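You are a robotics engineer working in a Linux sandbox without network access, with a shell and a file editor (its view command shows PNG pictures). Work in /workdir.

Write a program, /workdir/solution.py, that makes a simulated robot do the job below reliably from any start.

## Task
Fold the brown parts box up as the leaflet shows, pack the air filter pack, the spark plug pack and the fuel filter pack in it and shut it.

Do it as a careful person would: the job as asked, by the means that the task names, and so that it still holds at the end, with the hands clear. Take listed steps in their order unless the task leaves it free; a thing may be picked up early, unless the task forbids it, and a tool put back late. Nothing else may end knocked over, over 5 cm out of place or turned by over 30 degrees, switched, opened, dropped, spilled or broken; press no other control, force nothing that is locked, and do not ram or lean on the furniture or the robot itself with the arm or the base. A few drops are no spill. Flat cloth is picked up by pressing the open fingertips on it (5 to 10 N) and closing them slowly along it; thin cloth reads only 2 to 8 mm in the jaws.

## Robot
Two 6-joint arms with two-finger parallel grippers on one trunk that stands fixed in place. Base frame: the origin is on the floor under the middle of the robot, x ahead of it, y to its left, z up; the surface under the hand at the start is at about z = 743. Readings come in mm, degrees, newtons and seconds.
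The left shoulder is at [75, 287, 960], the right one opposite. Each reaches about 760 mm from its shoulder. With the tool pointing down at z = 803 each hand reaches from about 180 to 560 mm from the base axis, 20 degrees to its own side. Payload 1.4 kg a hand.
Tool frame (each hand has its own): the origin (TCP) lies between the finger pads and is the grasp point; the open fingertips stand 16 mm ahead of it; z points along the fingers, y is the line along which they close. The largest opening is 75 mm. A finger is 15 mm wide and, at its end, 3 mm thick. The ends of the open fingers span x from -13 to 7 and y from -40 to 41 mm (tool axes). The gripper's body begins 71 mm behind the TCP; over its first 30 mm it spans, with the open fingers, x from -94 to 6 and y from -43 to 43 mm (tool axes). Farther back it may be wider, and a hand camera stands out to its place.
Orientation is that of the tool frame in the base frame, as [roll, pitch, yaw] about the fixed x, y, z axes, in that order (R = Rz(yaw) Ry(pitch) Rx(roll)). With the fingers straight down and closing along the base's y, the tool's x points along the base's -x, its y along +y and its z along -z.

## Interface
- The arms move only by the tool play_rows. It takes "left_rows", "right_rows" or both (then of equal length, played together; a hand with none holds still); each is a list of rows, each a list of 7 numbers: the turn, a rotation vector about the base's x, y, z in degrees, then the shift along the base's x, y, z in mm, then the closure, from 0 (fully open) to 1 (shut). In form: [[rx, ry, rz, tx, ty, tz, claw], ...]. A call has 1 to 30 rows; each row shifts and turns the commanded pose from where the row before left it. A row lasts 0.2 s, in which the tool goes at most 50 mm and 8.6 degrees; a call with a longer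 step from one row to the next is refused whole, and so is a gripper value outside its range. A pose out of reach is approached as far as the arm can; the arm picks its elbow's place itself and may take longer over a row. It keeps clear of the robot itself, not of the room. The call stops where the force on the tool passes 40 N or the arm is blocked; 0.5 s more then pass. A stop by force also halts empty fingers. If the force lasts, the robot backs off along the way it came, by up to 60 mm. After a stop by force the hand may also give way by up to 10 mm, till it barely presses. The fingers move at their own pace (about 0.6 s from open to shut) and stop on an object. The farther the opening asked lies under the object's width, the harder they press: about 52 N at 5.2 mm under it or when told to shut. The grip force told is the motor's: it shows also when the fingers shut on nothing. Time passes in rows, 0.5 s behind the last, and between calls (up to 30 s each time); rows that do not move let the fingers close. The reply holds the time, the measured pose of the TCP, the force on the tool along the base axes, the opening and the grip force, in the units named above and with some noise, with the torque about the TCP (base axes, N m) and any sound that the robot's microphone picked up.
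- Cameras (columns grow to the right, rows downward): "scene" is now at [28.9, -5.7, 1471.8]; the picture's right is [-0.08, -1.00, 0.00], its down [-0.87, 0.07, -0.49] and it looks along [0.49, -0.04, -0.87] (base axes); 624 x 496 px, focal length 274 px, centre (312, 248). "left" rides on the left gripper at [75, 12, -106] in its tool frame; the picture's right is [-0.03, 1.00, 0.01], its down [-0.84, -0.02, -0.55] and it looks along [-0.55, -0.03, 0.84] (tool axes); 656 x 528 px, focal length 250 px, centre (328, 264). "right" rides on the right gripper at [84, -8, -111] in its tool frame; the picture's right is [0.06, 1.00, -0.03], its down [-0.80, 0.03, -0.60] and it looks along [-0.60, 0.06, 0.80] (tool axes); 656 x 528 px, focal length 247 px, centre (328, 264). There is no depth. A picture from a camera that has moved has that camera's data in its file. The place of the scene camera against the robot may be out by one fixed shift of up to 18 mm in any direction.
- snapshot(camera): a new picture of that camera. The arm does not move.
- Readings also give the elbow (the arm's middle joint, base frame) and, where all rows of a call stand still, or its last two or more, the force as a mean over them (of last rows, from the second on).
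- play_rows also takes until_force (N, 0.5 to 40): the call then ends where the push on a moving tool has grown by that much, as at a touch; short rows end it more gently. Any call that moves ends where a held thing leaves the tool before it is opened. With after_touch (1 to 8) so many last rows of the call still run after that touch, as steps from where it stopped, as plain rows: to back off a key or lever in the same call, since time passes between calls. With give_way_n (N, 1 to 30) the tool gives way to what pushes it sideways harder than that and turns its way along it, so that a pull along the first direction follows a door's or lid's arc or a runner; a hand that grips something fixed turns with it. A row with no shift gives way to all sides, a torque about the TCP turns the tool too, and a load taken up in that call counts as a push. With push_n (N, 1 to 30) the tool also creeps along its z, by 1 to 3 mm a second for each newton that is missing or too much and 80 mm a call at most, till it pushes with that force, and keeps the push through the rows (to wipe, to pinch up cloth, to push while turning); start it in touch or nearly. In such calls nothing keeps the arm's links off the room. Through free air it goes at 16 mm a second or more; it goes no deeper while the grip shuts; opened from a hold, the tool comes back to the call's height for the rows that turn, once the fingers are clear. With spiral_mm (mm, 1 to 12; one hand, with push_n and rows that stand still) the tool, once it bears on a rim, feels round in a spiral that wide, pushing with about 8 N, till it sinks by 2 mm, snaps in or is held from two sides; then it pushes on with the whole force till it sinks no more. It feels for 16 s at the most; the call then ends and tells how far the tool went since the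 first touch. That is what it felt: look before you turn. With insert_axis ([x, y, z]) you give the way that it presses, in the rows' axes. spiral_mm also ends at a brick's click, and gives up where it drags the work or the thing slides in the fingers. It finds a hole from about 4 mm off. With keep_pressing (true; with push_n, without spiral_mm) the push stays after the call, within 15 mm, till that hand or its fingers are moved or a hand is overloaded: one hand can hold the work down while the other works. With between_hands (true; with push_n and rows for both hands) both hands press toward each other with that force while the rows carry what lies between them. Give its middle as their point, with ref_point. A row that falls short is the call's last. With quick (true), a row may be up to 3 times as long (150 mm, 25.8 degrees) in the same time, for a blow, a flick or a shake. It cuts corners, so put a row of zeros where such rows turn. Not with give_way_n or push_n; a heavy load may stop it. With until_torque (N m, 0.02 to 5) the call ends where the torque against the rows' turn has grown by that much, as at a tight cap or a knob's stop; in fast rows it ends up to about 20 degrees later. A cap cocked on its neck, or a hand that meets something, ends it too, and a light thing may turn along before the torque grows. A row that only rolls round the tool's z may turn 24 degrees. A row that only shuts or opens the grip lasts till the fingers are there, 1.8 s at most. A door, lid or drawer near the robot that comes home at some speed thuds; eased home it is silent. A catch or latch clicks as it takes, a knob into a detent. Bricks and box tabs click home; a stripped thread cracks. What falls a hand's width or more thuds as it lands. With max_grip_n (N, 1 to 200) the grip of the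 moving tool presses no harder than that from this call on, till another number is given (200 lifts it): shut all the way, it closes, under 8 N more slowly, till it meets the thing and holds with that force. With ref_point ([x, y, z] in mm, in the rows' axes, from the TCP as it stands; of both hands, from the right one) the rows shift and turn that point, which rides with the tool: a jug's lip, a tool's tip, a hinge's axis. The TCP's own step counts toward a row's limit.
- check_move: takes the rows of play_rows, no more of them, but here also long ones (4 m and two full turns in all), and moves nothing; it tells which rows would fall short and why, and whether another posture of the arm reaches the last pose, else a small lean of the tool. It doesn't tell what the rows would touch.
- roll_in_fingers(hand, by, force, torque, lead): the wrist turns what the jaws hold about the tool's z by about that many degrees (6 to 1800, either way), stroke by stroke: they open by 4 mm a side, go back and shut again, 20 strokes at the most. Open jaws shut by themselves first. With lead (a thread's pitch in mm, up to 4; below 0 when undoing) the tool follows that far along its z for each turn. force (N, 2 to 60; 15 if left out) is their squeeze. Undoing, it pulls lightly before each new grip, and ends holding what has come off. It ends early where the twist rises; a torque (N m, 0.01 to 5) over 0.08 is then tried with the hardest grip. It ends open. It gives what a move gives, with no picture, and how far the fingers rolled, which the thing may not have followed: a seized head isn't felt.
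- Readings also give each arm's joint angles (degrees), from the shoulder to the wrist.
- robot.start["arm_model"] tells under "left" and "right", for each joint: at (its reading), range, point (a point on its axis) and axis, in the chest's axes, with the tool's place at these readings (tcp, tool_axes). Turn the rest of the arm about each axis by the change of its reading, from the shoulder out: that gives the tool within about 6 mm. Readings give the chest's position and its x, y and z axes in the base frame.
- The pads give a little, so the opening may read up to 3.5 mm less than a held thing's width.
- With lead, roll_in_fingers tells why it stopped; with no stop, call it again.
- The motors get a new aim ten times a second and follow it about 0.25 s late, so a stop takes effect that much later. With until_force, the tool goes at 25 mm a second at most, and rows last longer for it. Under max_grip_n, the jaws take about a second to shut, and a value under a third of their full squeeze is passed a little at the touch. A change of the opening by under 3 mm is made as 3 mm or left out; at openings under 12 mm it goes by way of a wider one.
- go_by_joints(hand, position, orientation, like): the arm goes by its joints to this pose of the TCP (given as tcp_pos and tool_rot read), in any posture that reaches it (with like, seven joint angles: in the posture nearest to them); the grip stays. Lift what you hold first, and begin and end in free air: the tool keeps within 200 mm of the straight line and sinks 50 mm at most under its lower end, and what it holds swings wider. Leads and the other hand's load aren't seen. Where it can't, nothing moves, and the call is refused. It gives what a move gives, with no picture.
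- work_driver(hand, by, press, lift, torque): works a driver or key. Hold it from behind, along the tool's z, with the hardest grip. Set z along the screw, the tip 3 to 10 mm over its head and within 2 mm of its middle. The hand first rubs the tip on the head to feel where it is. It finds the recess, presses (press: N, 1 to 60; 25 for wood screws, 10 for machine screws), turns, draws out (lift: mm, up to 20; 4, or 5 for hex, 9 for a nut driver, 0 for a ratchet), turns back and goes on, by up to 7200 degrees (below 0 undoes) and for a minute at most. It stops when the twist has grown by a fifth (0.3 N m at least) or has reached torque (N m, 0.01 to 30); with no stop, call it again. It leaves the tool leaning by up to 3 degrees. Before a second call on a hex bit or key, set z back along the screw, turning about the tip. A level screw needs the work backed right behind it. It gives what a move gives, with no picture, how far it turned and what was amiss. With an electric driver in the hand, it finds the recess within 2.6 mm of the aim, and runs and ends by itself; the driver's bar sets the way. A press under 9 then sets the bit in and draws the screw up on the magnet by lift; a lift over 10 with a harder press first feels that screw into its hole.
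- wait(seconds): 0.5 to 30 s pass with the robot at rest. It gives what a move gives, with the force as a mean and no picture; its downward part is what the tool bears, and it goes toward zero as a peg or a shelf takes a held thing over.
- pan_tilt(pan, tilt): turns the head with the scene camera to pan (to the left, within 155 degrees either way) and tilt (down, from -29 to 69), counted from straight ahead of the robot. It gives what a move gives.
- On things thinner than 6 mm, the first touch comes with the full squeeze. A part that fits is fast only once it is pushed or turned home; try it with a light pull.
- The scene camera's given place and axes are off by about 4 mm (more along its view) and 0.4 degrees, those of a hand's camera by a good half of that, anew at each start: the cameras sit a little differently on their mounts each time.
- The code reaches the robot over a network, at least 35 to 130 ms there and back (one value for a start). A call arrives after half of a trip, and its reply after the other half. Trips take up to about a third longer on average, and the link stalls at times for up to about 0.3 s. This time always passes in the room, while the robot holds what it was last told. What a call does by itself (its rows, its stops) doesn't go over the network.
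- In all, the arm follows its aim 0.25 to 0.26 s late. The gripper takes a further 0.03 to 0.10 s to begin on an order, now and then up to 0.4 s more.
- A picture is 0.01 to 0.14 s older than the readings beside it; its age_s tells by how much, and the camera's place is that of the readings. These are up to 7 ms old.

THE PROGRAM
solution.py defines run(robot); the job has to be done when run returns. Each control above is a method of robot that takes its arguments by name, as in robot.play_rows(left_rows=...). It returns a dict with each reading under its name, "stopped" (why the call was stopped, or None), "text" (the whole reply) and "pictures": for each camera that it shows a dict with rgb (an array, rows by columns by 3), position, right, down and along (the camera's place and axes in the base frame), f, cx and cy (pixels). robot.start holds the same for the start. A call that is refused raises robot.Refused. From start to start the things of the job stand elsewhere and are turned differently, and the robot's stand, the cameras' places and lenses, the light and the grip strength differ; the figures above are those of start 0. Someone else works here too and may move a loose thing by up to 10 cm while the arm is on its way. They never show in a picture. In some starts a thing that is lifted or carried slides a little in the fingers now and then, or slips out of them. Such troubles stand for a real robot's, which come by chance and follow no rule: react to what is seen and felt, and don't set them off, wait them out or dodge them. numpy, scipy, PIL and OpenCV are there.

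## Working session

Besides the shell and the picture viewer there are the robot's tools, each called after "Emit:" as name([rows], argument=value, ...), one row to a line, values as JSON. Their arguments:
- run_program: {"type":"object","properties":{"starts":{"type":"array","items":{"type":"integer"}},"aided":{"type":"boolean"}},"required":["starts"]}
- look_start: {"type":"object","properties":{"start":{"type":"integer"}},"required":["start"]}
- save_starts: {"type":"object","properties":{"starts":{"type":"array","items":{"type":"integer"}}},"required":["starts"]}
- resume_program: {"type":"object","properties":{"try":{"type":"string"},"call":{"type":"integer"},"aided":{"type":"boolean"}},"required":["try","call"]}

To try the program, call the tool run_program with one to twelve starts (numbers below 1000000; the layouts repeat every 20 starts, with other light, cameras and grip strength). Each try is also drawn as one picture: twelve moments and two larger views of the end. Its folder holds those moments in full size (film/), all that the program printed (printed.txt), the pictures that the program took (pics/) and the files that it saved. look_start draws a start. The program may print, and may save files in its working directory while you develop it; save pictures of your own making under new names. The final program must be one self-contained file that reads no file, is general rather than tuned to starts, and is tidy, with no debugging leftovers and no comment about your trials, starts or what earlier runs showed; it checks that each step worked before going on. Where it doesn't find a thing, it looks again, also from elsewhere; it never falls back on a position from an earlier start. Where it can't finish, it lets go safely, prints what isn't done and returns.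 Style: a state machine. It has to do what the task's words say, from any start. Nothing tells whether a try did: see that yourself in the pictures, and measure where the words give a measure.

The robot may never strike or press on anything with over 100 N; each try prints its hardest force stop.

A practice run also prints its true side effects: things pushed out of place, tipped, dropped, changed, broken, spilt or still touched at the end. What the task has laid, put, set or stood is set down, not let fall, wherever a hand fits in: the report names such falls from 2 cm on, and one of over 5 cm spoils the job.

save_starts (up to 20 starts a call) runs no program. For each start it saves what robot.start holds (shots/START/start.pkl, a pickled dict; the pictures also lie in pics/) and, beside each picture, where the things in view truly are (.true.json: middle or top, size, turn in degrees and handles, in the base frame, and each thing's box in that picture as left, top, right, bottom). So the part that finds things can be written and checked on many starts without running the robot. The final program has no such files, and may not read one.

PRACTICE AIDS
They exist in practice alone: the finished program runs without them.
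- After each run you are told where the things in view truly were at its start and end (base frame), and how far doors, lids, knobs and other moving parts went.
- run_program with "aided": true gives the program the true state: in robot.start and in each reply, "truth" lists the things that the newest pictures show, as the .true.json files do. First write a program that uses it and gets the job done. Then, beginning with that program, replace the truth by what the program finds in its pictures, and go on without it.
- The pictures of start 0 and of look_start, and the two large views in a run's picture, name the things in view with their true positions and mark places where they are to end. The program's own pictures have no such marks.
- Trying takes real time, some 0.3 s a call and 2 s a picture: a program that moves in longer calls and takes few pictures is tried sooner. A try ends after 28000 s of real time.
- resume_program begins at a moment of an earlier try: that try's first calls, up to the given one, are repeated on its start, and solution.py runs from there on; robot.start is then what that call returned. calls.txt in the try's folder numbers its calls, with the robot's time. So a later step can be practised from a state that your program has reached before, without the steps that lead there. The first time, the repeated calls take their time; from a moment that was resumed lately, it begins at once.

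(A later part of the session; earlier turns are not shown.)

```bash
cd /workdir && sed -n 1101,1600p solution.py
```

```text
                break
        if not -28 < self.tip(hand)[2] < 10:
            raise Trouble("the holding finger does not rest on the card")

    def let_go(self, hand):
        """Eases a press off and lifts the hand a little."""
        T = self.arm[hand].goal()
        self.rig.move(hand, [Way(T), Way(pose(UP * 30) @ T, step=6, exact=False)])

    def withdraw(self, hand):
        """Lets go of whatever the hand presses or pinches and takes it clear."""
        arm = self.arm[hand]
        if self.tip(hand)[2] < SAFE + 60:
            self.rig.move(hand, [Way(arm.true_pose(), exact=False), Way(claw=max(0.0, 1 - (arm.width + 20) / OPENING)), Way(rows=3)], max_grip_n=200)
            self.let_go(hand)
        self.park(hand)

    def steer(self, hand, steps, lag=np.zeros(3)):
        """Takes a fingertip through (point, orientation, fingertip, closure) steps, making up for how far it yields."""
        for p, R, local, claw in steps:
            self.rig.move(hand, [self.way(p + lag, R, local, claw=claw, step=10, rows=2)])
            lag = np.clip(lag + 0.8 * (p - self.tip(hand, local)), -15, 15)
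        return lag

    # Looking

    def look(self, camera):
        view = self.rig.look(camera)
        view.fix, view.bench, view.tint = self.scene_fix, self.bench, self.tint
        for hand in set(HANDS) - {camera}:
            view.hide(self.arm[hand])
        return view

    def look_around(self):
        """Pictures of the head camera, one way after the other, and then again with the hands elsewhere."""
        for spot in (PARKED, (300, 170, 1010)):
            self.park(*HANDS, spot=spot)
            for pan, tilt in ((0, 62), (35, 62), (-35, 62), (0, 48), (70, 62), (-70, 62)):
                self.rig.take(self.rig.robot.pan_tilt(pan=pan, tilt=tilt))
                yield self.look("scene")

    def fit(self, view, slid, loose, guess):
        """Fits the box's place, the hand's errors and the loose fold angles to a picture; gives the share that fits, and these."""
        base, start = view.arm.base_offset if view.arm else np.zeros(6), {**self.angles, **guess}

        def model(x):
            angles = {**start, **{n: start[n] + d for n, d in zip(loose, x[9:])}}
            return self.box @ pose([x[0], x[1], 0], rz(x[2])), base + x[3:9], angles

        def poses(x):
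            box, offset, angles = model(x)
            return inv(view.camera(offset)) @ box @ stacked_poses(angles)

        sigma = np.r_[slid, slid, slid / 2.5, 2 * WANDER_SIGMA, [8.0] * len(loose)]
        x = np.zeros(len(sigma))
        for reach in ((24, 16, 10, 5, 3) if view.arm else (9, 6, 4, 3, 3))[0 if slid > 4 else 2:]:
            matches, sought = match_edges(view, poses(x), reach)
            x, e = gauss_newton(lambda x: misses(view, poses(x), matches), x, 0, sigma, max(0.6, reach / 5))
        return (np.abs(e) < 1.2).sum() / max(sought, 40), *model(x)

    def locate(self, view, slid=3.0, loose=(), guesses=({},)):
        """Takes over the best fit from some first guesses, if it is good; gives its share."""
        share, box, offset, angles = max((self.fit(view, slid, loose, guess) for guess in guesses), key=lambda fit: fit[0])
        if share > 0.45:
            self.box, self.angles = box, angles
            if view.arm:
                view.arm.offset = offset
        return share

    def sight_box(self, hand, slid=3.0, loose=(), guesses=({},)):
        """Makes sure of the box's place just before a hand works on it; gives the picture."""
        view, unsure = self.look(hand), [name for name, angle in self.angles.items() if 0 < angle < 45 or name in loose]
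        share = self.locate(view, slid, loose, guesses)
        if share < 0.55 and max(share, self.locate(view, 8.0, unsure, guesses)) < 0.35:
            raise Trouble("the box is not where it was")
        return view

    def sight_panel(self, hand, name):
        """The same, together with the angle of a panel that may or may not have stayed up."""
        self.sight_box(hand, 5.0, [name], [{name: 2.0}, {name: max(20.0, self.angles[name])}])

    def evidence(self, view, changes):
        """How well the edges of some panels show in a picture if they stand at these angles."""
        poses = inv(view.camera()) @ self.box @ stacked_poses({**self.angles, **changes})
        return edge_evidence(view, poses, [NAMES.index(name) for name in changes])

    def judge(self, view, ranges):
        """The fold angles, out of a range for each of some panels, that fit a picture best."""
        choices = [dict(zip(ranges, angles)) for angles in itertools.product(*ranges.values())]
        edges = np.array([self.evidence(view, choice) for choice in choices])
        best = choices[np.argmax(0.15 * edges - 100 * region_costs(view, self.box, [{**self.angles, **choice} for choice in choices]))]
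        return best

    def confirm(self, hand, name):
        """Looks, if need be a second time from elsewhere, whether a panel has stayed where it was folded to."""
        angles = np.arange(-45.0 * ("ear" in name), 121, 5)
        off = angles - self.angles[name]
        for again in (False, True):
            if again:
                self.rise(hand, SAFE + 60)
            view = self.sight_box(hand, loose=[PANELS[name][0]] * ("ear" in name))
            edges = np.array([self.evidence(view, {name: angle}) for angle in angles])
            if edges[abs(off - 4) <= 17].max() > edges[off < -35].max() / 2 - 1.5:
                return
        self.angles[name] = angles[edges.argmax()]
        raise Trouble(f"the panel {name} stands at {self.angles[name]:.0f} degrees")

    def find_box(self):
        """Finds the box with the head camera; gives the picture."""
        known, folded = self.place_of(self.box), any(self.angles.values())

        def fitting(place):
            self.set_box(place)
            return self.fit(view, 7.0, (), {})[0]

        for view in self.look_around():
            found, share = find_blank(view, known[2], self.angles, known[3], 30 if folded else 180)
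            self.set_box(max(known, found, key=fitting) if folded else found)
            if share > 0.25 and (self.locate(view, 7.0) > 0.45 if self.bench else Survey(self.arm, found, self.scene_fix).add(view)):
                return view
            self.set_box(known)
        raise Trouble("the box is not to be seen")

    def calibrate(self, view, frame, stands):
        """Finds the hands' and cameras' errors from pictures of the flat blank, beginning with the head camera's."""
        survey = Survey(self.arm, self.place_of(self.box), self.scene_fix)
        survey.add(view)
        self.tint = bench_tint(view, inv(view.camera(mount=survey.scene)) @ flat_pose(survey.place) @ FLAT)
        for hand in (self.aft, self.fore):
            e, seen = self.end(hand), 0
            for yaw, lean, (x, y, z) in stands:
                self.fly(hand, self.leaning(hand, self.way((x, y[e > 0], z), hand_frame(yaw * e, (lean[0], -lean[1] * e)), frame=frame).T), 0.0)
                self.rig.rest()
                seen += survey.add(self.look(hand))
            self.park(hand)
            if seen < len(stands) / 2:
                raise Trouble(f"the {hand} camera does not see the box where it was")
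        self.scene_fix = survey.scene
        self.set_box(survey.place)

    # Sliding the card

    def choose_work_pose(self):
        """The pose in both hands' reach at which the bench bears the box, nothing is in the way and no edge to be pried lies on the bench's edge."""
        pried = np.array([[-149.5, -20, 0], [-137.5, 235, 0], [-25, -193.5, 0], [0, 333.5, 0]])
        borne = np.array([[-80, -20, 0], [-70, 235, 0], [-15, -125, 0], [0, 265, 0]])
        swept = np.vstack([OUTLINE[::6] + 15 * OUTWARD[::6], [[130, 400, 0], [130, -270, 0], [60, 400, 0]]])

        def cost(place):
            B = self.before_robot(*place)
            return (np.linalg.norm((np.array(place) - WORK_POSES[0]) * [1, 0.3, 2]) + 1.5 * np.maximum(0, 20 - abs(self.bench.depth(apply(B, pried)) - 5)).sum()
                    + 6 * max(0, 16 - self.bench.depth(apply(B, borne)).min()) + 3 * max(0, 12 - self.bench.room(apply(B, swept)).min()))

        return self.before_robot(*min(WORK_POSES, key=cost))

    def on_the_way(self, goal, t):
        """The box frame part way to a goal, turning about the blank's middle."""
        middle = pose([0, 70, 0])
        return self.box @ middle @ between(np.eye(4), inv(self.box @ middle) @ goal @ middle, t) @ inv(middle)

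    def drag_spot(self, hand, frames):
        """A spot on the card and an orientation with which this hand can follow it through the frames."""
        level = self.before_robot(0, 0, 0)
        rows = (255, 220, 190) if hand == self.aft else (-165, -110, -45)
        places = [(x, y) for x in (0, -60, 60, -115) for y in rows if abs(x) < 90 or y > -130]
        for lean in (20, 5, -12, 32):
            for x, y in [(0, max(rows[1], -10))] if any(self.angles.values()) else places:
                R, spots = self.across(hand, lean, 15), np.array([apply(B, [x, y, THICK / 2]) for B in frames])
                ways = [self.way(apply(inv(level), p) + d, R, frame=level) for p in spots for d in ((20, -20 * self.end(hand), 0), (-25, 0, 45))]
                if self.bench.depth(spots).min() > 20 and all(self.arm[hand].solve_anew(w.T) is not None for w in ways):
                    return (x, y), self.box[:3, :3].T @ level[:3, :3] @ R
        return None

    def slide(self, goal, press, hands=HANDS):
        """Drags the card toward a new pose under pressing fingertips; the one with the shorter way presses less, or it would brake."""
        for part in (1.0, 0.5, 0.25):
            grips = {hand: self.drag_spot(hand, [self.on_the_way(goal, t * part) for t in (0, 0.5, 1)]) for hand in hands}
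            if all(grips.values()):
                break
        else:
            raise Trouble("the box lies out of reach")
        spots = {hand: np.array([*grips[hand][0], THICK / 2]) for hand in hands}

        def spot(hand, t):
            return apply(inv(self.box) @ self.on_the_way(goal, t * part), spots[hand])

        length = {hand: np.linalg.norm(spot(hand, 1) - spots[hand]) for hand in hands}
        heading = {hand: (spot(hand, 1) - spots[hand]) / max(length[hand], 8.0) for hand in hands}
        force = {hand: 4 + (press - 4) * length[hand] / max(length.values()) for hand in hands}
        drag = {hand: 0.42 * force[hand] * heading[hand] for hand in hands}
        for hand in hands:
            self.hold(hand, *grips[hand], force[hand])
            spots[hand] = self.tip(hand)
        legs = int(max(length.values()) / 40) + 1
        for shares in np.split(np.linspace(0, 1, 4 * legs + 1)[1:], legs) + [(1, 1)] * 3:
            self.rig.play({hand: self.rig.track(hand, [self.way(spot(hand, t), grips[hand][1], push=drag[hand] - UP * force[hand], exact=False)
                                                       for t in shares]) for hand in hands})
            for hand in hands:
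                drag[hand] += 0.09 * (spot(hand, shares[-1]) + DRAG_FLEX * heading[hand] - self.tip(hand)) * LEVEL
                drag[hand] /= max(1.0, np.linalg.norm(drag[hand]) / (0.9 * force[hand]))
        for hand in hands:
            p, R = self.tip(hand) * LEVEL + UP * THICK / 2, grips[hand][1]
            self.rig.move(hand, [self.way(p, R, push=-UP * force[hand], rows=2, exact=False), self.way(p, R), self.way(p + UP * 45, R, exact=False)])


# ---- Folding ----

FRONT_WALL = np.array([0, -78.0, 28.0])
PIN = 27.0           # force with which a finger pins the card
PRIED = 10.0         # angle from which a fingertip fits under a panel


def sign_of(name):
    return {"+": 1, "-": -1}.get(name[-1], 0)


def lid_lifting(a):
    return Stance(hand_frame(0, (0, -38)), (0, -1, 0), np.interp(a, (10, 50, 90), (197, 190, 172)), 0.0)


def lid_closing(a):
    return Stance(hand_frame(0, (0, -36)), (0, -1, 0), min(116, 53 / np.sin(np.radians(max(a, 1)))), np.interp(a, (5, 25), (0, OPENING)))


class Folder(Workplace):
    """The folding moves."""

    def pry(self, name, hand, along, tilt=36.0):
        """Gives a flat panel its first set: one finger pins its parent while the other lifts its edge, briskly, before that creeps off."""
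        crease, arm = Crease(name, self.angles, along), self.arm[hand]
        spot = crease.origin + crease.out * (panel_length(name) / 2 + 34.5 - OPENING) + UP * THICK / 2

        def R(a):
            return hand_frame(0, crease.out[:2] * a) @ DOWN @ upright

        def pin(a, width, down, lift, **more):
            way = self.way(spot, R(a), open_finger(R(0), -crease.out, width), -UP * down, **more)
            way.also = (self.flip @ open_finger(R(0), crease.out, width), self.box[:3, :3] @ crease.tangent(a) * lift)
            return way

        for lean in range(0, 19, 3):
            upright = self.across(hand, 0, lean) if sign_of(name) else hand_frame(0, (lean, 0))
            if arm.solve_anew(pose([6, 0, 0]) @ pin(-2.5, OPENING, 0, 0).T) is not None:
                break
        finger = open_finger(R(0), -crease.out)
        self.hover(hand, spot, R(0), finger, claw=0.0)
        self.sight_box(hand)
        for rows, outer, grip in ((5, 6, 20), (5, 6, 20), (3, 10, 24), (5, 10, 20), (2, 10, 24), (5, 6, 20)):
            self.rig.move(hand, [self.way(spot + UP * 9, R(-2.5), finger), pin(-2.5, OPENING, 0, 0, rows=3)])
            self.rig.move(hand, [pin(-2.5, OPENING, PIN - 2 - outer, -4 - outer, rows=3)])
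            self.rig.move(hand, [pin(-2.5, OPENING - 10, PIN + 6 - outer, -outer, claw=0.4, rows=n) for n in (1, 6)], max_grip_n=grip)
            steps = [pin(a, arm.width - a ** 2 / 200, PIN, min(a, 5.0), exact=False) for a in np.linspace(0, tilt, rows + 1)]
            self.rig.play({hand: [self.rig.track(hand, [step])[-1] for step in steps]}, quick=rows < 5)
            self.rig.move(hand, [pin(tilt - 4, OPENING, PIN - 5, 2, claw=0.0, exact=False), pin(5, OPENING, 10, 0, exact=False), pin(5, OPENING, 0, 0),
                                 self.way(spot + UP * 40, R(0), finger, exact=False), Way(rows=1)], max_grip_n=200)
            self.sight_panel(hand, name)
            if self.angles[name] >= PRIED:
                return self.rise(hand)
        raise Trouble(f"the edge of the panel {name} does not stay up")

    def on_arc(self, crease, stance, angle, force=0.0, behind=5.0, wider=0.0, **more):
        s = stance(angle)
        push = crease.tangent(angle - behind) * force - crease.radial(angle - behind) * s.press
        return self.way(crease.point(angle, s.radius + wider) + UP * s.lift, s.R, s.finger, push, 1 - s.width / OPENING, **more)

    def crank(self, hand, crease, stance, stop, force=1.5, most=16.0, stride=16.0):
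        """Pushes a panel round its crease, with as much force as it asks for; gives the finger's angle and the force, none if it slipped off."""
        angle, wider = crease.polar(self.tip(hand, stance(0).finger))[0], 0.0
        for _ in range(36):
            aim = min(angle + stride, stop + 4)
            s = stance(aim)
            self.rig.move(hand, [self.on_arc(crease, stance, aim, force, max(5.0, 0.6 * (aim - angle)), wider, rows=2)])
            angle, radius = crease.polar(self.tip(hand, s.finger))
            wider = float(np.clip(wider + 0.6 * (s.radius - 2 - radius), 0, 14 * (s.press == 0)))
            if angle > aim + 35:
                return angle, 0.0
            if angle > stop - 2 or force >= most:
                break
            force = float(np.clip(force + np.clip(0.15 * (aim - angle - 3), -1.5, 2.0), 0.0, most))
        return angle, force

    def overfold(self, name, hand, along, stop, most):
        """Folds a pried panel over its parent and lets it spring back."""
        crease, length, s = Crease(name, self.angles, along), panel_length(name), sign_of(name)

        def stance(a):
            radius, press = length - 11 * np.sin(np.radians(np.clip(a + 10, 0, 90))), np.interp(a, (25, 60), (3, 0))
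            if s == 0:
                return Stance(hand_frame(0, (0, -np.interp(a, (60, 150), (36, 20)))), -crease.out, radius, 0.0, press)
            scoop = 22 if name == "wing-" else 10
            R = self.across(hand, -s * np.interp(a, (0, 30, 55, 100), (10, scoop, scoop, 7)), np.interp(a, (40, 120), (18, 28)))
            return Stance(R, crease.out, radius - ("wing" in name) * np.interp(a, (110, 150), (0, 5)), OPENING, press)

        outset, edge = stance(0), crease.point(0, length * np.cos(np.radians(self.angles[name])))
        self.hover(hand, edge + crease.out * 14, outset.R, outset.finger, 1 - outset.width / OPENING)
        self.sight_panel(hand, name)
        self.rig.move(hand, [self.way(edge + crease.out * 14 + UP * 6, outset.R, outset.finger, exact=False),
                             self.way(edge + crease.out * 8, outset.R, outset.finger, rows=2, exact=False),
                             self.way(edge, outset.R, outset.finger, -crease.out * 3, rows=3, exact=False)])
        angle, force = self.crank(hand, crease, stance, stop, 2.0, most)
        self.rig.move(hand, [self.on_arc(crease, stance, a, min(force, 6) * max(0, a - 80) / 100) for a in np.arange(angle - 8, 85 if "wing" in name else 60, -10)])
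        self.rise(hand)
        if force < 1:
            self.angles[name] = 6.0
            raise Trouble(f"the finger has missed the panel {name}")
        self.angles[name] = set_of(min(angle + 10, 176))
        if angle < stop - 18:
            self.angles[name] = min(self.angles[name], 45.0)
            raise Trouble(f"the panel {name} has stuck at {angle:.0f} degrees")

    def fold_side(self, name):
        s = sign_of(name)
        hand, holder = (self.fore, self.aft)[::s]
        self.park(hand)
        self.hold(holder, (-45 * s, 40 * s), self.across(holder, 15 if s > 0 else -8, 35), PIN)
        self.overfold(name, hand, -55 * s, 158.0 if s > 0 else 148.0, 16.0)
        self.angles.update({"fear" + name[-1]: -12.0, "bear" + name[-1]: -12.0})
        self.spread(name, hand, 112)
        self.park(hand)
        self.let_go(holder)

    def spread(self, side, hand, reach):
        """Leans a side outward a little, so that its ears swing clear of the floor."""
        s, y = sign_of(side), 55 * self.end(hand)
        R = self.across(hand, 10 * s, 26)
        self.hover(hand, np.array([68 * s, y, 38]), R, claw=1.0)
        self.rig.move(hand, [self.way((x * s, y, z), R, step=10, rows=2) for x, z in ((68, 38), (reach, 150 - reach), (reach, 150 - reach), (88, 40), (88, 70))])
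        self.angles[side] = 73.0

    def fold_ear(self, name, hand, stop):
        """Leads an ear round by its lower edge, far enough that it stays square to its side, and stands that side up."""
        s, e, side = sign_of(name), self.end(hand), "side" + name[-1]
        crease = Crease(name, {side: 90}, s * (96.5 + 11))

        def stance(a):
            R = self.across(hand, -s * np.interp(a, (50, 120), (9, 0)), 26)
            return Stance(R, (s, 0, 0), np.interp(a, (20, 90, 160), (48, 35, 40)), lift=np.interp(a, (10, 80, 150), (0, 8, 3)))

        outset = stance(0)
        self.hover(hand, crease.point(-70, outset.radius), outset.R, outset.finger, claw=0.0, height=65)
        self.sight_box(hand, loose=(side, name))
        self.rig.move(hand, [self.on_arc(crease, stance, a, step=20, exact=False) for a in (-70, -55, -40)])
        angle, _ = self.crank(hand, crease, stance, stop, 1.0, 6.0)
        self.angles[name] = set_of(angle + 10)
        R = self.across(hand, 3 * s, 26)
        nudge = ((122, 100, 25), (122, 62, 30), (95, 62, 30), (104, 62, 30), (106, 62, 70))
        self.rig.move(hand, [self.on_arc(crease, stance, a) for a in (135, 115, 95, 70, 45, 15) if a < angle]
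                      + [self.way((s * x, e * y, z), R, outset.finger, step=15) for x, y, z in nudge])
        self.angles[side] = 86.0
        self.rise(hand)
        if angle < stop - 25:
            self.spread(side, hand, 118)
            raise Trouble(f"the ear {name} has stuck at {angle:.0f} degrees")
        self.confirm(hand, name)

    def raise_front(self):
        """Scoops the inner wall into the jaws, lifts the front wall by it and moves the grip down past the wall's narrow top."""
        hand, wall, inner = self.fore, Crease("front", {}), Crease("inner", self.angles)
        front, rim = self.angles["front"], self.angles["rim"]

        def scooping(a):
            return Stance(hand_frame(0, (0, 36)), (0, -1, 0), np.interp(a, (0, 50), (50, 41)), 40.0, np.interp(a, (25, 50), (2, 0)))

        def pinched(front, depth, force=0.0, **more):
            slope = max(front, 54)
            p = apply(panel_poses({"front": front, "inner": slope - front})["inner"], [0, depth - 193.5, 0])
            return self.way(p, hand_frame(0, (0, 90 - slope)), push=wall.tangent(front) * force, **more)

        outset, edge = scooping(0), inner.point(self.angles["inner"], 52) - UP * 16
        edge[2] = max(edge[2], 0)
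        self.hover(hand, edge - (0, 16, 0), outset.R, outset.finger, 1 - outset.width / OPENING)
        self.sight_panel(hand, "inner")
        self.rig.move(hand, [self.way(edge - (0, 16, -2), outset.R, outset.finger), self.way(edge + (0, 6, 0), outset.R, outset.finger, (0, 2, 0), rows=3)])
        self.crank(hand, inner, scooping, 52 - front - rim, 1.0, 8.0, 12.0)
        self.rig.move(hand, [pinched(front, 38, claw=0.75, step=10), Way(claw=1.0), Way(rows=3)], max_grip_n=200)
        if self.arm[hand].width < 1:
            raise Trouble("the inner wall is not between the fingers")
        self.rig.move(hand, [pinched(a, 38, 4.5, rows=2) for a in np.linspace(front, 90, 7)[1:]])
        self.rig.move(hand, [pinched(75, 38, 2.0), pinched(60, 38), pinched(48, 38), Way(claw=0.25), Way(rows=4), pinched(48, 64, step=10), Way(rows=2)])
        self.angles.update(front=48.0, inner=20.0)

    def crease_rim(self):
        """Folds the wall's top over a fingertip; the jaws hold the weaker crease beside it straight."""
        hand, wall = self.fore, Crease("front", {})

        def pinched(front, rim, **more):
            return self.way(wall.point(front, np.interp(rim, (50, 90), (49, 52)), 0), hand_frame(0, (0, 90 - front - rim)), **more)

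        self.rig.move(hand, [pinched(50, 4), Way(claw=1.0, rows=4), Way(rows=3)])
        force, angle = 5.0, 50.0
        for front, rim in [(45, 15), (40, 30), (35, 45), (30, 60), (25, 75), (20, 88)] + [(16, 100)] * 5:
            self.rig.move(hand, [pinched(front, rim, push=-wall.tangent(angle) * force, rows=3)])
            angle = wall.polar(self.tip(hand), 0)[0]
            force = float(np.clip(force + np.clip(0.3 * (angle - front), -3, 4), 0, 24))
            if rim + front - angle > 94:
                break
        if self.arm[hand].width < 1:
            raise Trouble("the top of the front wall has slipped out of the fingers")
        self.rig.move(hand, [pinched(40, 55), Way(claw=0.6, rows=3), self.way(wall.point(40, 53) + (0, 15, 75), hand_frame())])
        self.angles.update(front=40.0, rim=47.0, inner=15.0)

    def roll_front(self):
        """Rolls the inner wall down over the ears with one finger while the other stands the front wall up."""
        hand, roll = self.fore, Crease("rim", {"front": 90})
        roll.origin = roll.origin + (0, 3.5, 2.5)

        def rolling(a):
            lean = np.interp(a, (60, 90, 160), (40, 28, 0))
            R, p = hand_frame(0, (0, lean)), roll.point(a, 43)
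            width = (p[1] + 83.5) / np.cos(np.radians(lean))
            push = (0, np.interp(a, (70, 115), (2.5, 0)), np.interp(a, (60, 115), (-1, -4)))
            return self.way(p, R, open_finger(R, (0, 1, 0), width), push, 1 - width / OPENING, rows=3)

        R = hand_frame(0, (0, 45))
        finger = open_finger(R, (0, 1, 0), 50)
        self.hover(hand, np.array([0, -150, 72.0]), R, finger, 1 - 50 / OPENING)
        lag = 0.0
        for y, z, force in ((-150, 73, 0), (-115, 75, 1), (-90, 79, 2), (-68, 80, 2.5), (-49, 80, 3)):
            self.rig.move(hand, [self.way((0, y, z + lag), R, finger, (0, force, 0), step=8)])
            lag = np.clip(lag + 0.8 * (z - self.tip(hand, finger)[2]), -8, 4)
        for angles in ((70, 90), (115, 130, 145)):
            self.rig.move(hand, [rolling(a) for a in angles], max_grip_n=25)
        self.rig.move(hand, [self.way((0, -70, 9), hand_frame(), push=-UP * 3, rows=3)])
        for grip, lean in ((25, 0), (200, 0), (200, 8), (200, 16)):
            if self.arm[hand].width > 12 and self.tip(hand)[2] < 36:
                self.rig.move(hand, [self.way((0, -77, 10), hand_frame(0, (0, lean)), claw=1.0, rows=2), Way(rows=5)], max_grip_n=grip)
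        if not 4 < self.arm[hand].width < 14 or self.tip(hand)[2] > 30:
            raise Trouble("the front wall is not rolled up between the fingers")
        self.angles.update(dict.fromkeys(("front", "rim", "inner", "fear+", "fear-", "side+", "side-"), 90.0))

    def latch_front(self):
        """Rocks the pinched front wall until both its tabs have clicked into their slots."""
        hand = self.fore
        p = np.array([0, -77.0, max(14.0, self.tip(hand)[2])])
        for lean, down, grip in ((0, 20, 200), (-6, 20, 200), (-12, 20, 200), (-12, 20, 25), (-17, 22, 25)):
            if self.rig.clicks >= 2:
                break
            way = self.way(p, hand_frame(0, (0, lean)), claw=1.0, push=-UP * down, rows=3)
            self.rig.move(hand, [way, way], max_grip_n=grip)
        self.rig.move(hand, [self.way(p, hand_frame(), push=-UP * 8, rows=3), Way(claw=0.5, push=-UP * 4, rows=3), Way(rows=2)], max_grip_n=200)
        self.rise(hand)

    def press_down(self, hand, p, R, force):
        """Presses the shut fingers on a point; gives the height at which they come to rest."""
        self.rig.move(hand, [self.way(p + UP * 25, R), self.way(p, R, step=6), self.way(p, R, push=-UP * force, rows=3), self.way(p, R, push=-UP * force, rows=2)])
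        height = self.tip(hand)[2]
        self.let_go(hand)
        return height

    def clamp(self):
        """Holds the tray by its front wall."""
        hand = self.fore
        self.hover(hand, FRONT_WALL, hand_frame(), claw=0.55, height=55)
        self.sight_box(hand)
        self.rig.move(hand, [self.way(FRONT_WALL, hand_frame(), step=15), Way(claw=1.0, rows=4), Way(rows=3),
                             self.way(FRONT_WALL, hand_frame(0, (0, -3)), push=-UP * 15)], max_grip_n=200)
        if not 4 < self.arm[hand].width < 14:
            raise Trouble("the front wall is not between the fingers")

    def unclamp(self):
        self.rig.move(self.fore, [self.way(FRONT_WALL, hand_frame()), Way(claw=0.55, rows=3), self.way(FRONT_WALL + UP * 55, hand_frame())])

    def turn_for_wing(self, name):
        """Drags the lid round a little if a wing lies too far out for an upright hand, or too near the bench's edge."""
        hand, s = self.aft, sign_of(name)
        pin, R = np.array([74 * s, 235, 0]), self.across(hand, -2.5 * s)

        def suits(turn):
            B = self.box @ pose(R=rz(turn))
            way = self.way(pin + (6, 0, 0), R, open_finger(R, (-s, 0, 0)), frame=B)
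            return self.bench.depth(apply(B, pin)) > 11 and self.arm[hand].solve_anew(way.T) is not None

        for press in (15, 20):
            turn = first(turn for turn in sorted(range(-9, 10), key=abs) if suits(turn))
            if not turn:
                return
            self.slide(self.box @ pose(R=rz(turn + np.sign(turn))), press, (hand,))
            self.find_box()

    def fold_lid_panel(self, name):
        s = sign_of(name)
        self.park(self.aft)
        self.hold(self.fore, (-40 * s, 160 if s else 170), self.across(self.fore, 5 + 8 * s, 32))
        self.overfold(name, self.aft, 255 * abs(s), 176.0 if s else 120.0, 9.0)
        if s:
            self.square_wing(name)
        self.let_go(self.fore)

    def sight_wing(self, name):
        """Measures how a folded wing has come to rest."""
        view = self.sight_box(self.aft, 5.0, [name], [{name: angle} for angle in (8.0, 85.0, 100.0)])
        clearest = max(np.arange(0.0, 111, 5), key=lambda angle: self.evidence(view, {name: angle}))
        if clearest < 25:
            self.angles[name] = 6.0
            raise Trouble(f"the finger has missed the panel {name}")
        if abs(clearest - self.angles[name]) > 15:
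            self.angles[name] = clearest

    def square_wing(self, name):
        """Nudges a folded wing upright if it leans in over the lid."""
```

```bash
cd /workdir && sed -n 1601,2092p solution.py
```

```text
        hand, s = self.aft, sign_of(name)
        R, inside = self.across(hand, 8 * s, 26), np.array([62 * s, 235, 38])
        self.hover(hand, inside, R, claw=1.0)
        for reach in (86, 89, 91, 93):
            self.sight_wing(name)
            if self.angles[name] < 93:
                break
            self.rig.move(hand, [self.way(p, R, step=8, rows=2) for p in (inside, (reach * s, 235, 38), (reach * s, 235, 38), inside, inside + UP * 40)] + [Way(rows=1)])
        self.rise(hand)

    def lift_lid(self):
        """Gives the back wall its first set by lifting the lid at its flap."""
        hand, back = self.aft, Crease("back", {})
        grasp = Crease("flap", {}).point(self.angles["flap"], 24, 0)

        def carried(a, lean=None, **more):
            return self.way(back.point(a, 206.5, 0), hand_frame(0, (0, min(a, 12) if lean is None else lean)), np.array([0, 0, 24.0]), **more)

        self.hover(hand, grasp, hand_frame(), claw=0.25)
        self.rig.move(hand, [self.way((*grasp[:2], 8), hand_frame()), carried(0, claw=1.0, rows=4), Way(rows=9)], max_grip_n=15)
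        self.rig.move(hand, [carried(a) for a in range(4, 53, 4)])
        held = self.arm[hand].width > 1
        self.rig.move(hand, [carried(a) for a in range(46, 19, -6)] + [carried(18, 0), carried(18, 0, claw=0.6, rows=3)])
        self.rig.move(hand, [self.way((0, 255, 155), hand_frame())], max_grip_n=200)
        if not held:
            raise Trouble("the flap has slipped out of the fingers")
        self.angles["back"] = 18.0

    def raise_back(self):
        """Folds the back wall up with a finger under the lid, and leaves that finger there."""
        hand, back, lid, R = self.aft, Crease("back", {}), Crease("lid", {"back": 90}), lid_lifting(0).R
        self.fly(hand, self.leaning(hand, self.way((0, 330, 150), R).T), 1.0)
        self.rig.move(hand, [self.way((0, 310, 8), R, exact=False), self.on_arc(back, lid_lifting, 2, rows=3)])
        self.crank(hand, back, lid_lifting, 95, 0.5, 5.0, 6.0)
        self.crank(hand, lid, lid_closing, max(24, self.angles["lid"] + 10), 1.5, 6.0, 7.0)
        self.rig.move(hand, [self.on_arc(back, lid_lifting, a) for a in (90, 80, 70, 60)])
        self.angles.update(back=52.0, lid=max(12.0, self.angles["lid"]))

    def swing_lid(self):
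        """Swings the lid over; the front hand then takes it between its fingers and tucks the flap in."""
        hand, guide = self.aft, self.fore
        back, lid = Crease("back", {}), Crease("lid", {"back": 90})
        slope = hand_frame(0, (0, 45))

        def fork(a, radius, width, lean):
            R = hand_frame(0, (0, lean))
            return lid.point(a, radius), R, open_finger(R, (0, 1, 0), width), 1 - width / OPENING

        self.rig.move(guide, [self.way((0, -100, 75), slope, claw=1.0), self.way((0, -95, 46), slope), self.way((0, -85.5, 45), slope, rows=2)])
        self.rig.move(hand, [self.on_arc(back, lid_lifting, a, 0.5) for a in range(65, 100, 5)]
                      + [self.on_arc(lid, lid_closing, a, 1.5) for a in range(18, 63, 4)])
        p, R, finger, claw = fork(44, 140, OPENING, 12)
        self.rig.move(guide, [self.way((0, -125, 55), slope), self.way((0, -130, 175), R), self.way(p + UP * 15, R, finger, claw=claw, rows=3)])
        lag = self.steer(guide, [fork(a, 140, OPENING, 8) for a in (56, 64, 67, 67)])
        self.rig.move(hand, [self.way((0, 85, 38), lid_closing(0).R, claw=1.0, rows=6)])
        lag = self.steer(guide, [fork(66, 141, 48, 8), fork(66, 130, 46, 12), fork(66, 118, 44, 18)] + [fork(65, r, 44, 20) for r in (109, 103, 103)], lag)
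        lag = self.steer(guide, [fork(a, 103, 44, 20) for a in (70, 74, 77, 78)], lag)
        self.steer(guide, [fork(79, 109, 60, 16), fork(79, 113, OPENING, 10)], lag * UP)
        self.let_go(hand)
        self.let_go(guide)
        self.angles.update(back=87, lid=84, flap=90)


# ---- Packing ----

PACK_GRIP = 12.0
CARRY = 85.0         # height of a carried pack's underside
SLOTS = {"air filter pack": -2.0, "spark plug pack": -57.0, "fuel filter pack": 56.0}


def grasp(pack, turn, pitch, roll):
    """Tool pose in the pack's frame; a positive pitch leans the hand toward its camera."""
    return tool_at([0, 0, pack.size[2] - 10 + abs(roll) / 5], rz(turn) @ DOWN @ ry(-pitch) @ rx(roll), np.array([0, 0, 8.0]))


def raised(T, height):
    return pose(UP * height) @ T


class Packer(Folder):
    """The moves with the packs."""

    def __init__(self, robot):
        super().__init__(robot)
        self.packs = {}
        self.load = None                 # the hand that holds a pack, and the pose in which it took it
        self.decoys = []                 # places where something only had a pack's colour
        self.balked = Counter()          # grasps with which a hand has not got down to a pack

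    def seek(self, names):
        """Finds packs with the head camera; it looks on until each shows clearly."""
        best = {}
        for view in self.look_around():
            for name in names:
                found = [pack for pack in find_packs(view, name, self.box[2, 3])
                         if sum(n == name and gap(T, pack.T)[0] < 30 for n, T in self.decoys) < 2]
                if found and (name not in best or found[0].misfit < best[name].misfit):
                    best[name] = found[0]
            if len(best) == len(names) and all(pack.misfit < 3.2 for pack in best.values()):
                break
        self.packs.update(best)
        self.park(*HANDS)
        if len(best) < len(names):
            raise Trouble(f"the {min(set(names) - set(best))} is not to be seen")

    def plan_grasp(self, pack, goals, boxed, hands=HANDS):
        """The easiest hand, grasp and goal with which a pack can be taken to one of the goals."""
        body = np.array([[x, y, -80] for x in (-100, 110) for y in (-50, 50)])

        def cost(choice):
            hand, how = choice
            crowded = np.clip(10 - self.bench.room(apply(pack.T @ grasp(pack, *how), body)), 0, 40).sum()
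            return abs(how[1]) + 3 * abs(how[2]) + 0.4 * crowded + (self.arm[hand].side * pack.T[1, 3] < 0) * 15 + 20 * self.balked[hand, how[0], how[2]] ** 2

        def fits(hand, T):
            return all(self.arm[hand].solve_anew(pose(d) @ T) is not None for d in ((-5, 0, 0), (5, 0, CARRY)))

        def free(hand, T):
            postures = [self.arm[hand].solve_anew(raised(T, height)) for height in (CARRY, 0)]
            return all(q is not None for q in postures) and (T[0, 3] > 320 or self.rig.clears_body(hand, *postures))

        choices = [(hand, (turn, pitch, roll)) for hand in hands for turn in (0, 180)
                   for pitch in range(-10 if boxed else -40, 31, 10) for roll in (0, -8, 8, -16, 16)]
        for hand, how in sorted(choices, key=cost):
            taking = pack.T @ grasp(pack, *how)
            if gap(pack.T, pose(self.arm[hand].chain.point[0]))[0] < 740 and fits(hand, taking):
                either_way = (T @ pose(R=rz(turn)) for T in goals for turn in (0, 180))
                goal = first(T for T in either_way if fits(hand, T @ grasp(pack, *how[:2], 0)))
                if goal is not None and free(hand, taking):
                    return hand, how, goal
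        return None

    def sight(self, hand, name, near):
        """The pack as this hand's camera sees it, turned like the given pose; None if it doesn't."""
        for pack in find_packs(self.look(hand), name, self.box[2, 3]):
            if gap(pack.T, near)[0] < 140:
                pack.T = pack.T @ pose(R=rz(180 * (gap(pack.T, near)[1] > 90)))
                return pack
        return None

    def reach(self, hand, T, height):
        """Comes down on a pose from above, making up for how far the hand trails; gives the height that is lacking."""
        arm, lag = self.arm[hand], np.zeros(3)
        for _ in range(2):
            self.rig.move(hand, [Way(pose(lag) @ raised(T, height), step=15, rows=2, exact=False)])
            lag = np.clip(lag + 0.8 * (raised(T, height) - arm.true_pose())[:3, 3], -6, 6)
        self.rig.move(hand, [Way(pose(lag) @ T, step=7, exact=False)])
        return arm.true_pose()[2, 3] - T[2, 3]

    def pick(self, name, goals, boxed):
        """Takes a pack up; gives the hand, and the pose in which it is to set the pack down."""
        pack, hands = self.packs[name], HANDS
        for _ in range(4):
            plan = self.plan_grasp(pack, goals, boxed, hands)
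            if plan is None:
                raise Trouble(f"the {name} lies out of reach")
            hand, how, goal = plan
            hands, expected, over = (hand,), pack.T, raised(pack.T @ grasp(pack, *how), CARRY)
            self.fly(hand, over, 0.0)
            self.rig.rest()
            pack = self.sight(hand, name, expected)
            if pack is None:
                self.decoys.append((name, expected))
                raise Trouble(f"the {name} is not where it was seen")
            if gap(pack.T, expected)[0] < 12 and gap(pack.T, expected)[1] < 10:
                break
        arm, T = self.arm[hand], pack.T @ grasp(pack, *how)
        self.rig.grip(hand, max(0.0, 1 - (pack.size[1] + 24) / OPENING))
        if self.reach(hand, T, 26) > 7:
            self.balked[hand, how[0], how[2]] += 1
            raise Trouble(f"the fingers have not got down round the {name}")
        self.balked.clear()
        self.rig.move(hand, [Way(claw=1.0), Way(rows=9)], max_grip_n=PACK_GRIP)
        if abs(arm.width - pack.size[1] + 1) > 6:
            self.release(hand)
            raise Trouble(f"the {name} is not between the fingers")
        self.load = hand, T
        return hand, goal @ grasp(pack, *how[:2], 0)

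    def release(self, hand):
        arm = self.arm[hand]
        self.load, self.rig.carrying = None, False
        self.rig.move(hand, [Way(claw=max(0.0, 1 - (arm.width + 9) / OPENING)), Way(rows=4)])
        self.rig.move(hand, [Way(raised(arm.goal(), 25), step=7, exact=False), Way(raised(arm.goal(), CARRY), exact=False)], max_grip_n=200)

    def move_pack(self, name, goals, boxed=False):
        """Carries a pack to the first of the goals that can be reached; gives the pack as the hand then sees it."""
        hand, T = self.pick(name, goals, boxed)
        arm, width = self.arm[hand], self.arm[hand].width

        def check_hold():
            if arm.width < width - 6:
                self.load = None
                raise Trouble(f"the {name} has slipped out of the fingers")

        self.rig.carrying = True
        self.rig.move(hand, [Way(raised(arm.goal(), CARRY), step=15, exact=False)])
        check_hold()
        q = arm.solve_anew(raised(T, CARRY))
        if abs(q[0] - arm.q[0]) > 100:
            self.fly(hand, self.leaning(hand, pose([310, 310 * arm.side, T[2, 3] + CARRY], arm.chain.fk((q + arm.q) / 2)[:3, :3])))
        self.fly(hand, raised(T, CARRY))
        check_hold()
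        lack = self.reach(hand, T, 58 if boxed else 20)
        check_hold()
        if lack > 19:
            raise Trouble(f"the {name} has come down on something")
        self.release(hand)
        self.rig.rest()
        return self.sight(hand, name, T @ pose(R=DOWN))

    def put_back(self):
        """Returns a pack that is still in the fingers to where it was taken."""
        (hand, T), self.load = self.load, None
        if self.arm[hand].width > 12:
            self.rise(hand, CARRY + 15)
            self.fly(hand, raised(T, CARRY))
            self.reach(hand, T, 20)
        self.release(hand)

    def free_spots(self, name, busy, count=8):
        """Poses on the bare bench where a pack is out of the way and easy to take, the handiest first."""
        pack = self.packs[name]
        taken = busy | self.bench.cover([p.corners() for n, p in self.packs.items() if n != name], 24)
        outline = np.array([[x, y, 0] for x in (-0.5, -0.25, 0, 0.25, 0.5) for y in (-0.5, 0, 0.5)]) * pack.size
        spots = []
        for x, y, side, yaw in itertools.product(range(200, 661, 15), range(120, 601, 15), (-1, 1), (0, -45, 45, 90)):
            T = flat_pose([x, y * side, self.box[2, 3], yaw])
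            P = apply(T, outline)
            depth, room = self.bench.depth(P).min(), self.bench.room(P).min()
            if depth > 10 and room > 15 and np.hypot(x - 60, y - 300) < 600 and not taken[self.bench.cell(P)].any():
                tight = max(0, 25 - depth) + max(0, 40 - room) / 2
                spots.append((10 * tight + np.hypot(x - 390, y - 380) + 0.3 * gap(T, pack.T)[0] + abs(yaw) / 3, side, T))
        spots.sort(key=lambda spot: spot[0])
        return [T for side in np.sign(pack.T[1, 3]) * np.array([1, -1]) for T in [T for _, s, T in spots if s == side][:count]]

    def work_zone(self, *frames):
        """The cells that the card passes on its way through the frames, and those that the hands need round the last."""
        hands = apply(frames[-1], [[x, y, 0] for x in (-190, 190) for y in (-255, 385)])
        return self.bench.cover([shape for B in frames for shape in blank_shapes(B)], 14) | self.bench.cover([hands])

    def is_boxed(self, name, pack):
        """Whether a pack lies low in the tray, clear of the wings, the flap and the other packs' places."""
        corners = apply(inv(self.box), pack.corners())
        return bool((np.abs(corners - [0, 3, 0]) < (86, 70, 40)).all()) and abs(corners[:, 0].mean() - SLOTS[name]) < 12

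    def box_pack(self, name):
        """Lays a pack lengthwise in its third of the tray, by way of a better place if it lies awkwardly."""
        slot = pose(apply(self.box, [SLOTS[name], 0, 1]), self.box[:3, :3] @ rz(90) @ self.flip)

        def handy(T):
            pack = copy.copy(self.packs[name])
            pack.T = T
            return self.plan_grasp(pack, [slot], True) is not None

        if not handy(self.packs[name].T):
            on_lid = [pose(self.box[:3, :3] @ [x - SLOTS[name], 200, 0]) @ slot for x in (0, -45)]
            spots = self.free_spots(name, self.work_zone(self.box), 40)[::5] + on_lid
            self.move_pack(name, [T for T in spots if gap(T, self.packs[name].T)[0] > 20 and handy(T)])
            self.seek([name])
        pack = self.move_pack(name, [slot], True)
        if pack is None:
            self.seek([name])
        if not self.is_boxed(name, pack or self.packs[name]):
            raise Trouble(f"the {name} does not lie in its place in the box")


# ---- The job, as a state machine ----

STATES = {"survey": "finding the box and the packs", "clear": "making room", "place": "laying the box ready",
          "sides": "folding the sides up", "ears": "folding the ears in", "front": "rolling the front wall over",
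          "lock": "locking its tabs", "pack": "packing", "wings": "folding the wings and the flap",
          "back": "folding the back wall up", "shut": "shutting the lid", "press": "pressing the lid home"}
MOST_FAILURES = 5
MOST_VISITS = 14


class Job(Packer):
    """Each state does what is left of one step, checks it and names the next state."""

    def __init__(self, robot):
        super().__init__(robot)
        self.goal = None
        self.packed = []
        self.visits = Counter()

    def unfolded(self, *names):
        return [name for name in names if self.angles[name] < (50 if name[:4] in ("side", "flap") else 70)]

    def astray(self):
        return gap(self.box @ pose([0, 40, 0]), self.goal @ pose([0, 40, 0]))

    def survey(self):
        self.bench = None
        self.calibrate(self.find_box(), self.before_robot(*WORK_POSES[0]), FAR_STANDS)
        self.seek(PACKS)
        self.bench = Bench(next(self.look_around()), self.box, self.packs.values())
        self.goal = self.choose_work_pose()
        return "clear"

    def clear(self):
        zone = self.work_zone(*[self.on_the_way(self.goal, t) for t in np.linspace(0.1, 1, 10)])
        for name, pack in self.packs.items():
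            if name not in self.packed and (zone & self.bench.cover([pack.corners(-5)])).any():
                self.move_pack(name, self.free_spots(name, zone | self.bench.cover(blank_shapes(self.box), 14)))
                self.seek(self.loose_packs())
                return "clear"
        return "place"

    def place(self):
        view = self.find_box()
        shift, turn = self.astray()
        if shift > 6 + self.visits["place"] or turn > 2.2 + self.visits["place"] / 4:
            self.slide(self.goal, min(11 + 2 * self.visits["place"], 22))
            return "place"
        if not any(self.angles.values()):
            self.calibrate(view, self.box, NEAR_STANDS)
        return "sides"

    def sides(self):
        for name in self.unfolded("side+", "side-"):
            if self.angles[name] < PRIED:
                self.pry(name, self.fore, -35 - 15 * sign_of(name))
        for name in self.unfolded("side+", "side-"):
            self.fold_side(name)
        return "sides" if self.unfolded("side+", "side-") else "ears"

    def ears(self):
        for hand, ear, stop in ((self.aft, "bear", 162.0), (self.fore, "fear", 154.0)):
            names, holder = self.unfolded(ear + "-", ear + "+"), self.other(hand)
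            if names:
                if hand == self.fore and self.angles["inner"] < PRIED:
                    self.pry("inner", hand, -25, 39.0)
                self.park(hand)
                self.hold(holder, (0, 70 * self.end(holder)), self.across(holder, 5, 32), 22.0)
                for name in names:
                    self.fold_ear(name, hand, stop)
                self.park(hand)
                self.let_go(holder)
                return "ears"
        return "front" if self.unfolded("front") else "lock"

    def hold_floor(self):
        self.park(self.fore)
        self.hold(self.aft, (0, 40), self.across(self.aft, 5, 38), 24.0)

    def front(self):
        if self.angles["front"] + self.angles["rim"] + self.angles["inner"] < PRIED:
            self.pry("inner", self.fore, -25, 34.0)
        self.hold_floor()
        self.rig.clicks = 0
        if self.angles["rim"] < 25:
            self.raise_front()
            self.crease_rim()
        self.roll_front()
        self.latch_front()
        self.withdraw(self.aft)
        return "lock"

    def lock(self):
        rim, R = np.array([0, -76.5, 55.0]), self.across(self.fore)
        self.hover(self.fore, rim, R, claw=1.0)
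        self.sight_box(self.fore, 7.0)
        self.confirm(self.fore, "front")
        if self.press_down(self.fore, rim, R, 28.0) < 30:
            raise Trouble("the finger has not met the top of the front wall")
        if self.rig.clicks < 2 and self.visits["lock"] < 3:
            self.hold_floor()
            self.clamp()
            self.latch_front()
            self.withdraw(self.aft)
            return "lock"
        self.rise(self.fore)
        self.confirm(self.fore, "front")
        return "pack"

    def loose_packs(self):
        return [name for name in PACKS if name not in self.packed]

    def pack(self):
        for name in self.loose_packs():
            self.seek([name])
            if not self.is_boxed(name, self.packs[name]):
                self.box_pack(name)
            self.packed.append(name)
        return "wings"

    def wings(self):
        self.park(*HANDS)
        names = self.unfolded("wing+", "wing-", "flap")
        for name in names:
            if self.angles[name] < PRIED:
                if name != "flap":
                    self.turn_for_wing(name)
                self.pry(name, self.aft, 235 * abs(sign_of(name)), 32.0)
        for name in names:
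            self.fold_lid_panel(name)
        return "wings" if names else "back"

    def back(self):
        self.clamp()
        if self.angles["back"] < 10:
            self.lift_lid()
        self.raise_back()
        self.unclamp()
        self.confirm(self.fore, "back")
        return "shut"

    def shut(self):
        self.swing_lid()
        self.judge_lid()
        return "press" if self.angles["back"] + self.angles["lid"] > 155 else "back"

    def press(self):
        top = np.array([0, -58.0, 54.0])
        if self.inspect() < 162:
            raise Trouble("the flap is not tucked in")
        self.hover(self.fore, top, hand_frame(), claw=1.0, height=60)
        self.sight_box(self.fore)
        self.press_down(self.fore, top, hand_frame(), 3.0 + 2 * self.visits["press"])
        if self.inspect() < 175:
            raise Trouble("the lid does not stay down")
        return "done"

    def judge_lid(self):
        """Reads from the head camera how the back wall and the lid stand."""
        self.park(*HANDS, safe=230)
        view = next(self.look_around())
        self.angles.update(self.judge(view, {"back": (*range(0, 80, 8), 88), "lid": range(0, 91, 10)}))
        if self.locate(view, 10.0) < 0.35:
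            raise Trouble("the box is not where it was")

    def inspect(self):
        """Measures from behind the box how far round the nearly shut lid has come; level is 180 degrees."""
        self.park(self.fore)
        self.hover(self.aft, np.array([0, 70, 165.0]), self.across(self.aft, 0, 30), claw=0.0, height=0)
        self.rig.rest()
        self.sight_box(self.aft, 10.0, ["lid"], [{"back": 87.0, "lid": lid} for lid in (68.0, 80.0, 91.0)])
        self.park(self.aft)
        return self.angles["back"] + self.angles["lid"]

    # Trouble

    def stand_clear(self):
        """Sets down what is carried, lets go and takes both hands clear, as far as that goes."""
        holder_last = sorted(HANDS, key=lambda hand: -self.arm[hand].push[2])
        for step in ([self.put_back] if self.load else []) + [partial(self.withdraw, hand) for hand in holder_last]:
            try:
                step()
            except (Trouble, self.rig.robot.Refused) as trouble:
                print(f"While letting go: {trouble}")
        self.rig.carrying = False

    def take_stock(self, state):
        """Looks at how things stand after a failure; gives the state from which to go on."""
        if state == "survey":
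            return state
        if state in ("back", "shut", "press"):
            self.judge_lid()
            return "press" if self.angles["back"] + self.angles["lid"] > 155 else "back"
        if state in ("front", "lock"):
            self.angles["front"] = 45.0
        view = self.find_box()
        if state in ("front", "lock"):
            self.angles.update(self.judge(view, {"front": range(0, 91, 15), "rim": (0, 50, 90)[self.angles["rim"] > 25:], "inner": (10, 50, 90)}))
            state = "front" if self.unfolded("front") else "lock"
        shift, turn = self.astray()
        if state in ("clear", "place") or (shift > 35 or turn > 7 or abs(self.box[0, 3] - 394) > 18) and not self.packed:
            self.seek(PACKS)
            self.visits["place"] = 0
            return "clear"
        return state


def run(robot):
    job, state, failures, failed = Job(robot), "survey", Counter(), False
    while state != "done":
        if failures[state] >= MOST_FAILURES or job.visits[state] >= MOST_VISITS:
            job.stand_clear()
            print("Not done:", ", ".join(list(STATES.values())[list(STATES).index(state):]) + ".")
            return
        try:
            if failed:
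                state, failed = job.take_stock(state), False
            job.visits[state] += 1
            state = getattr(job, state)()
        except (Trouble, robot.Refused) as trouble:
            print(f"Trouble in {STATES[state]}: {trouble}")
            failures[state] += 1
            failed = True
            job.stand_clear()
    print("The box is folded, packed and shut.")
```

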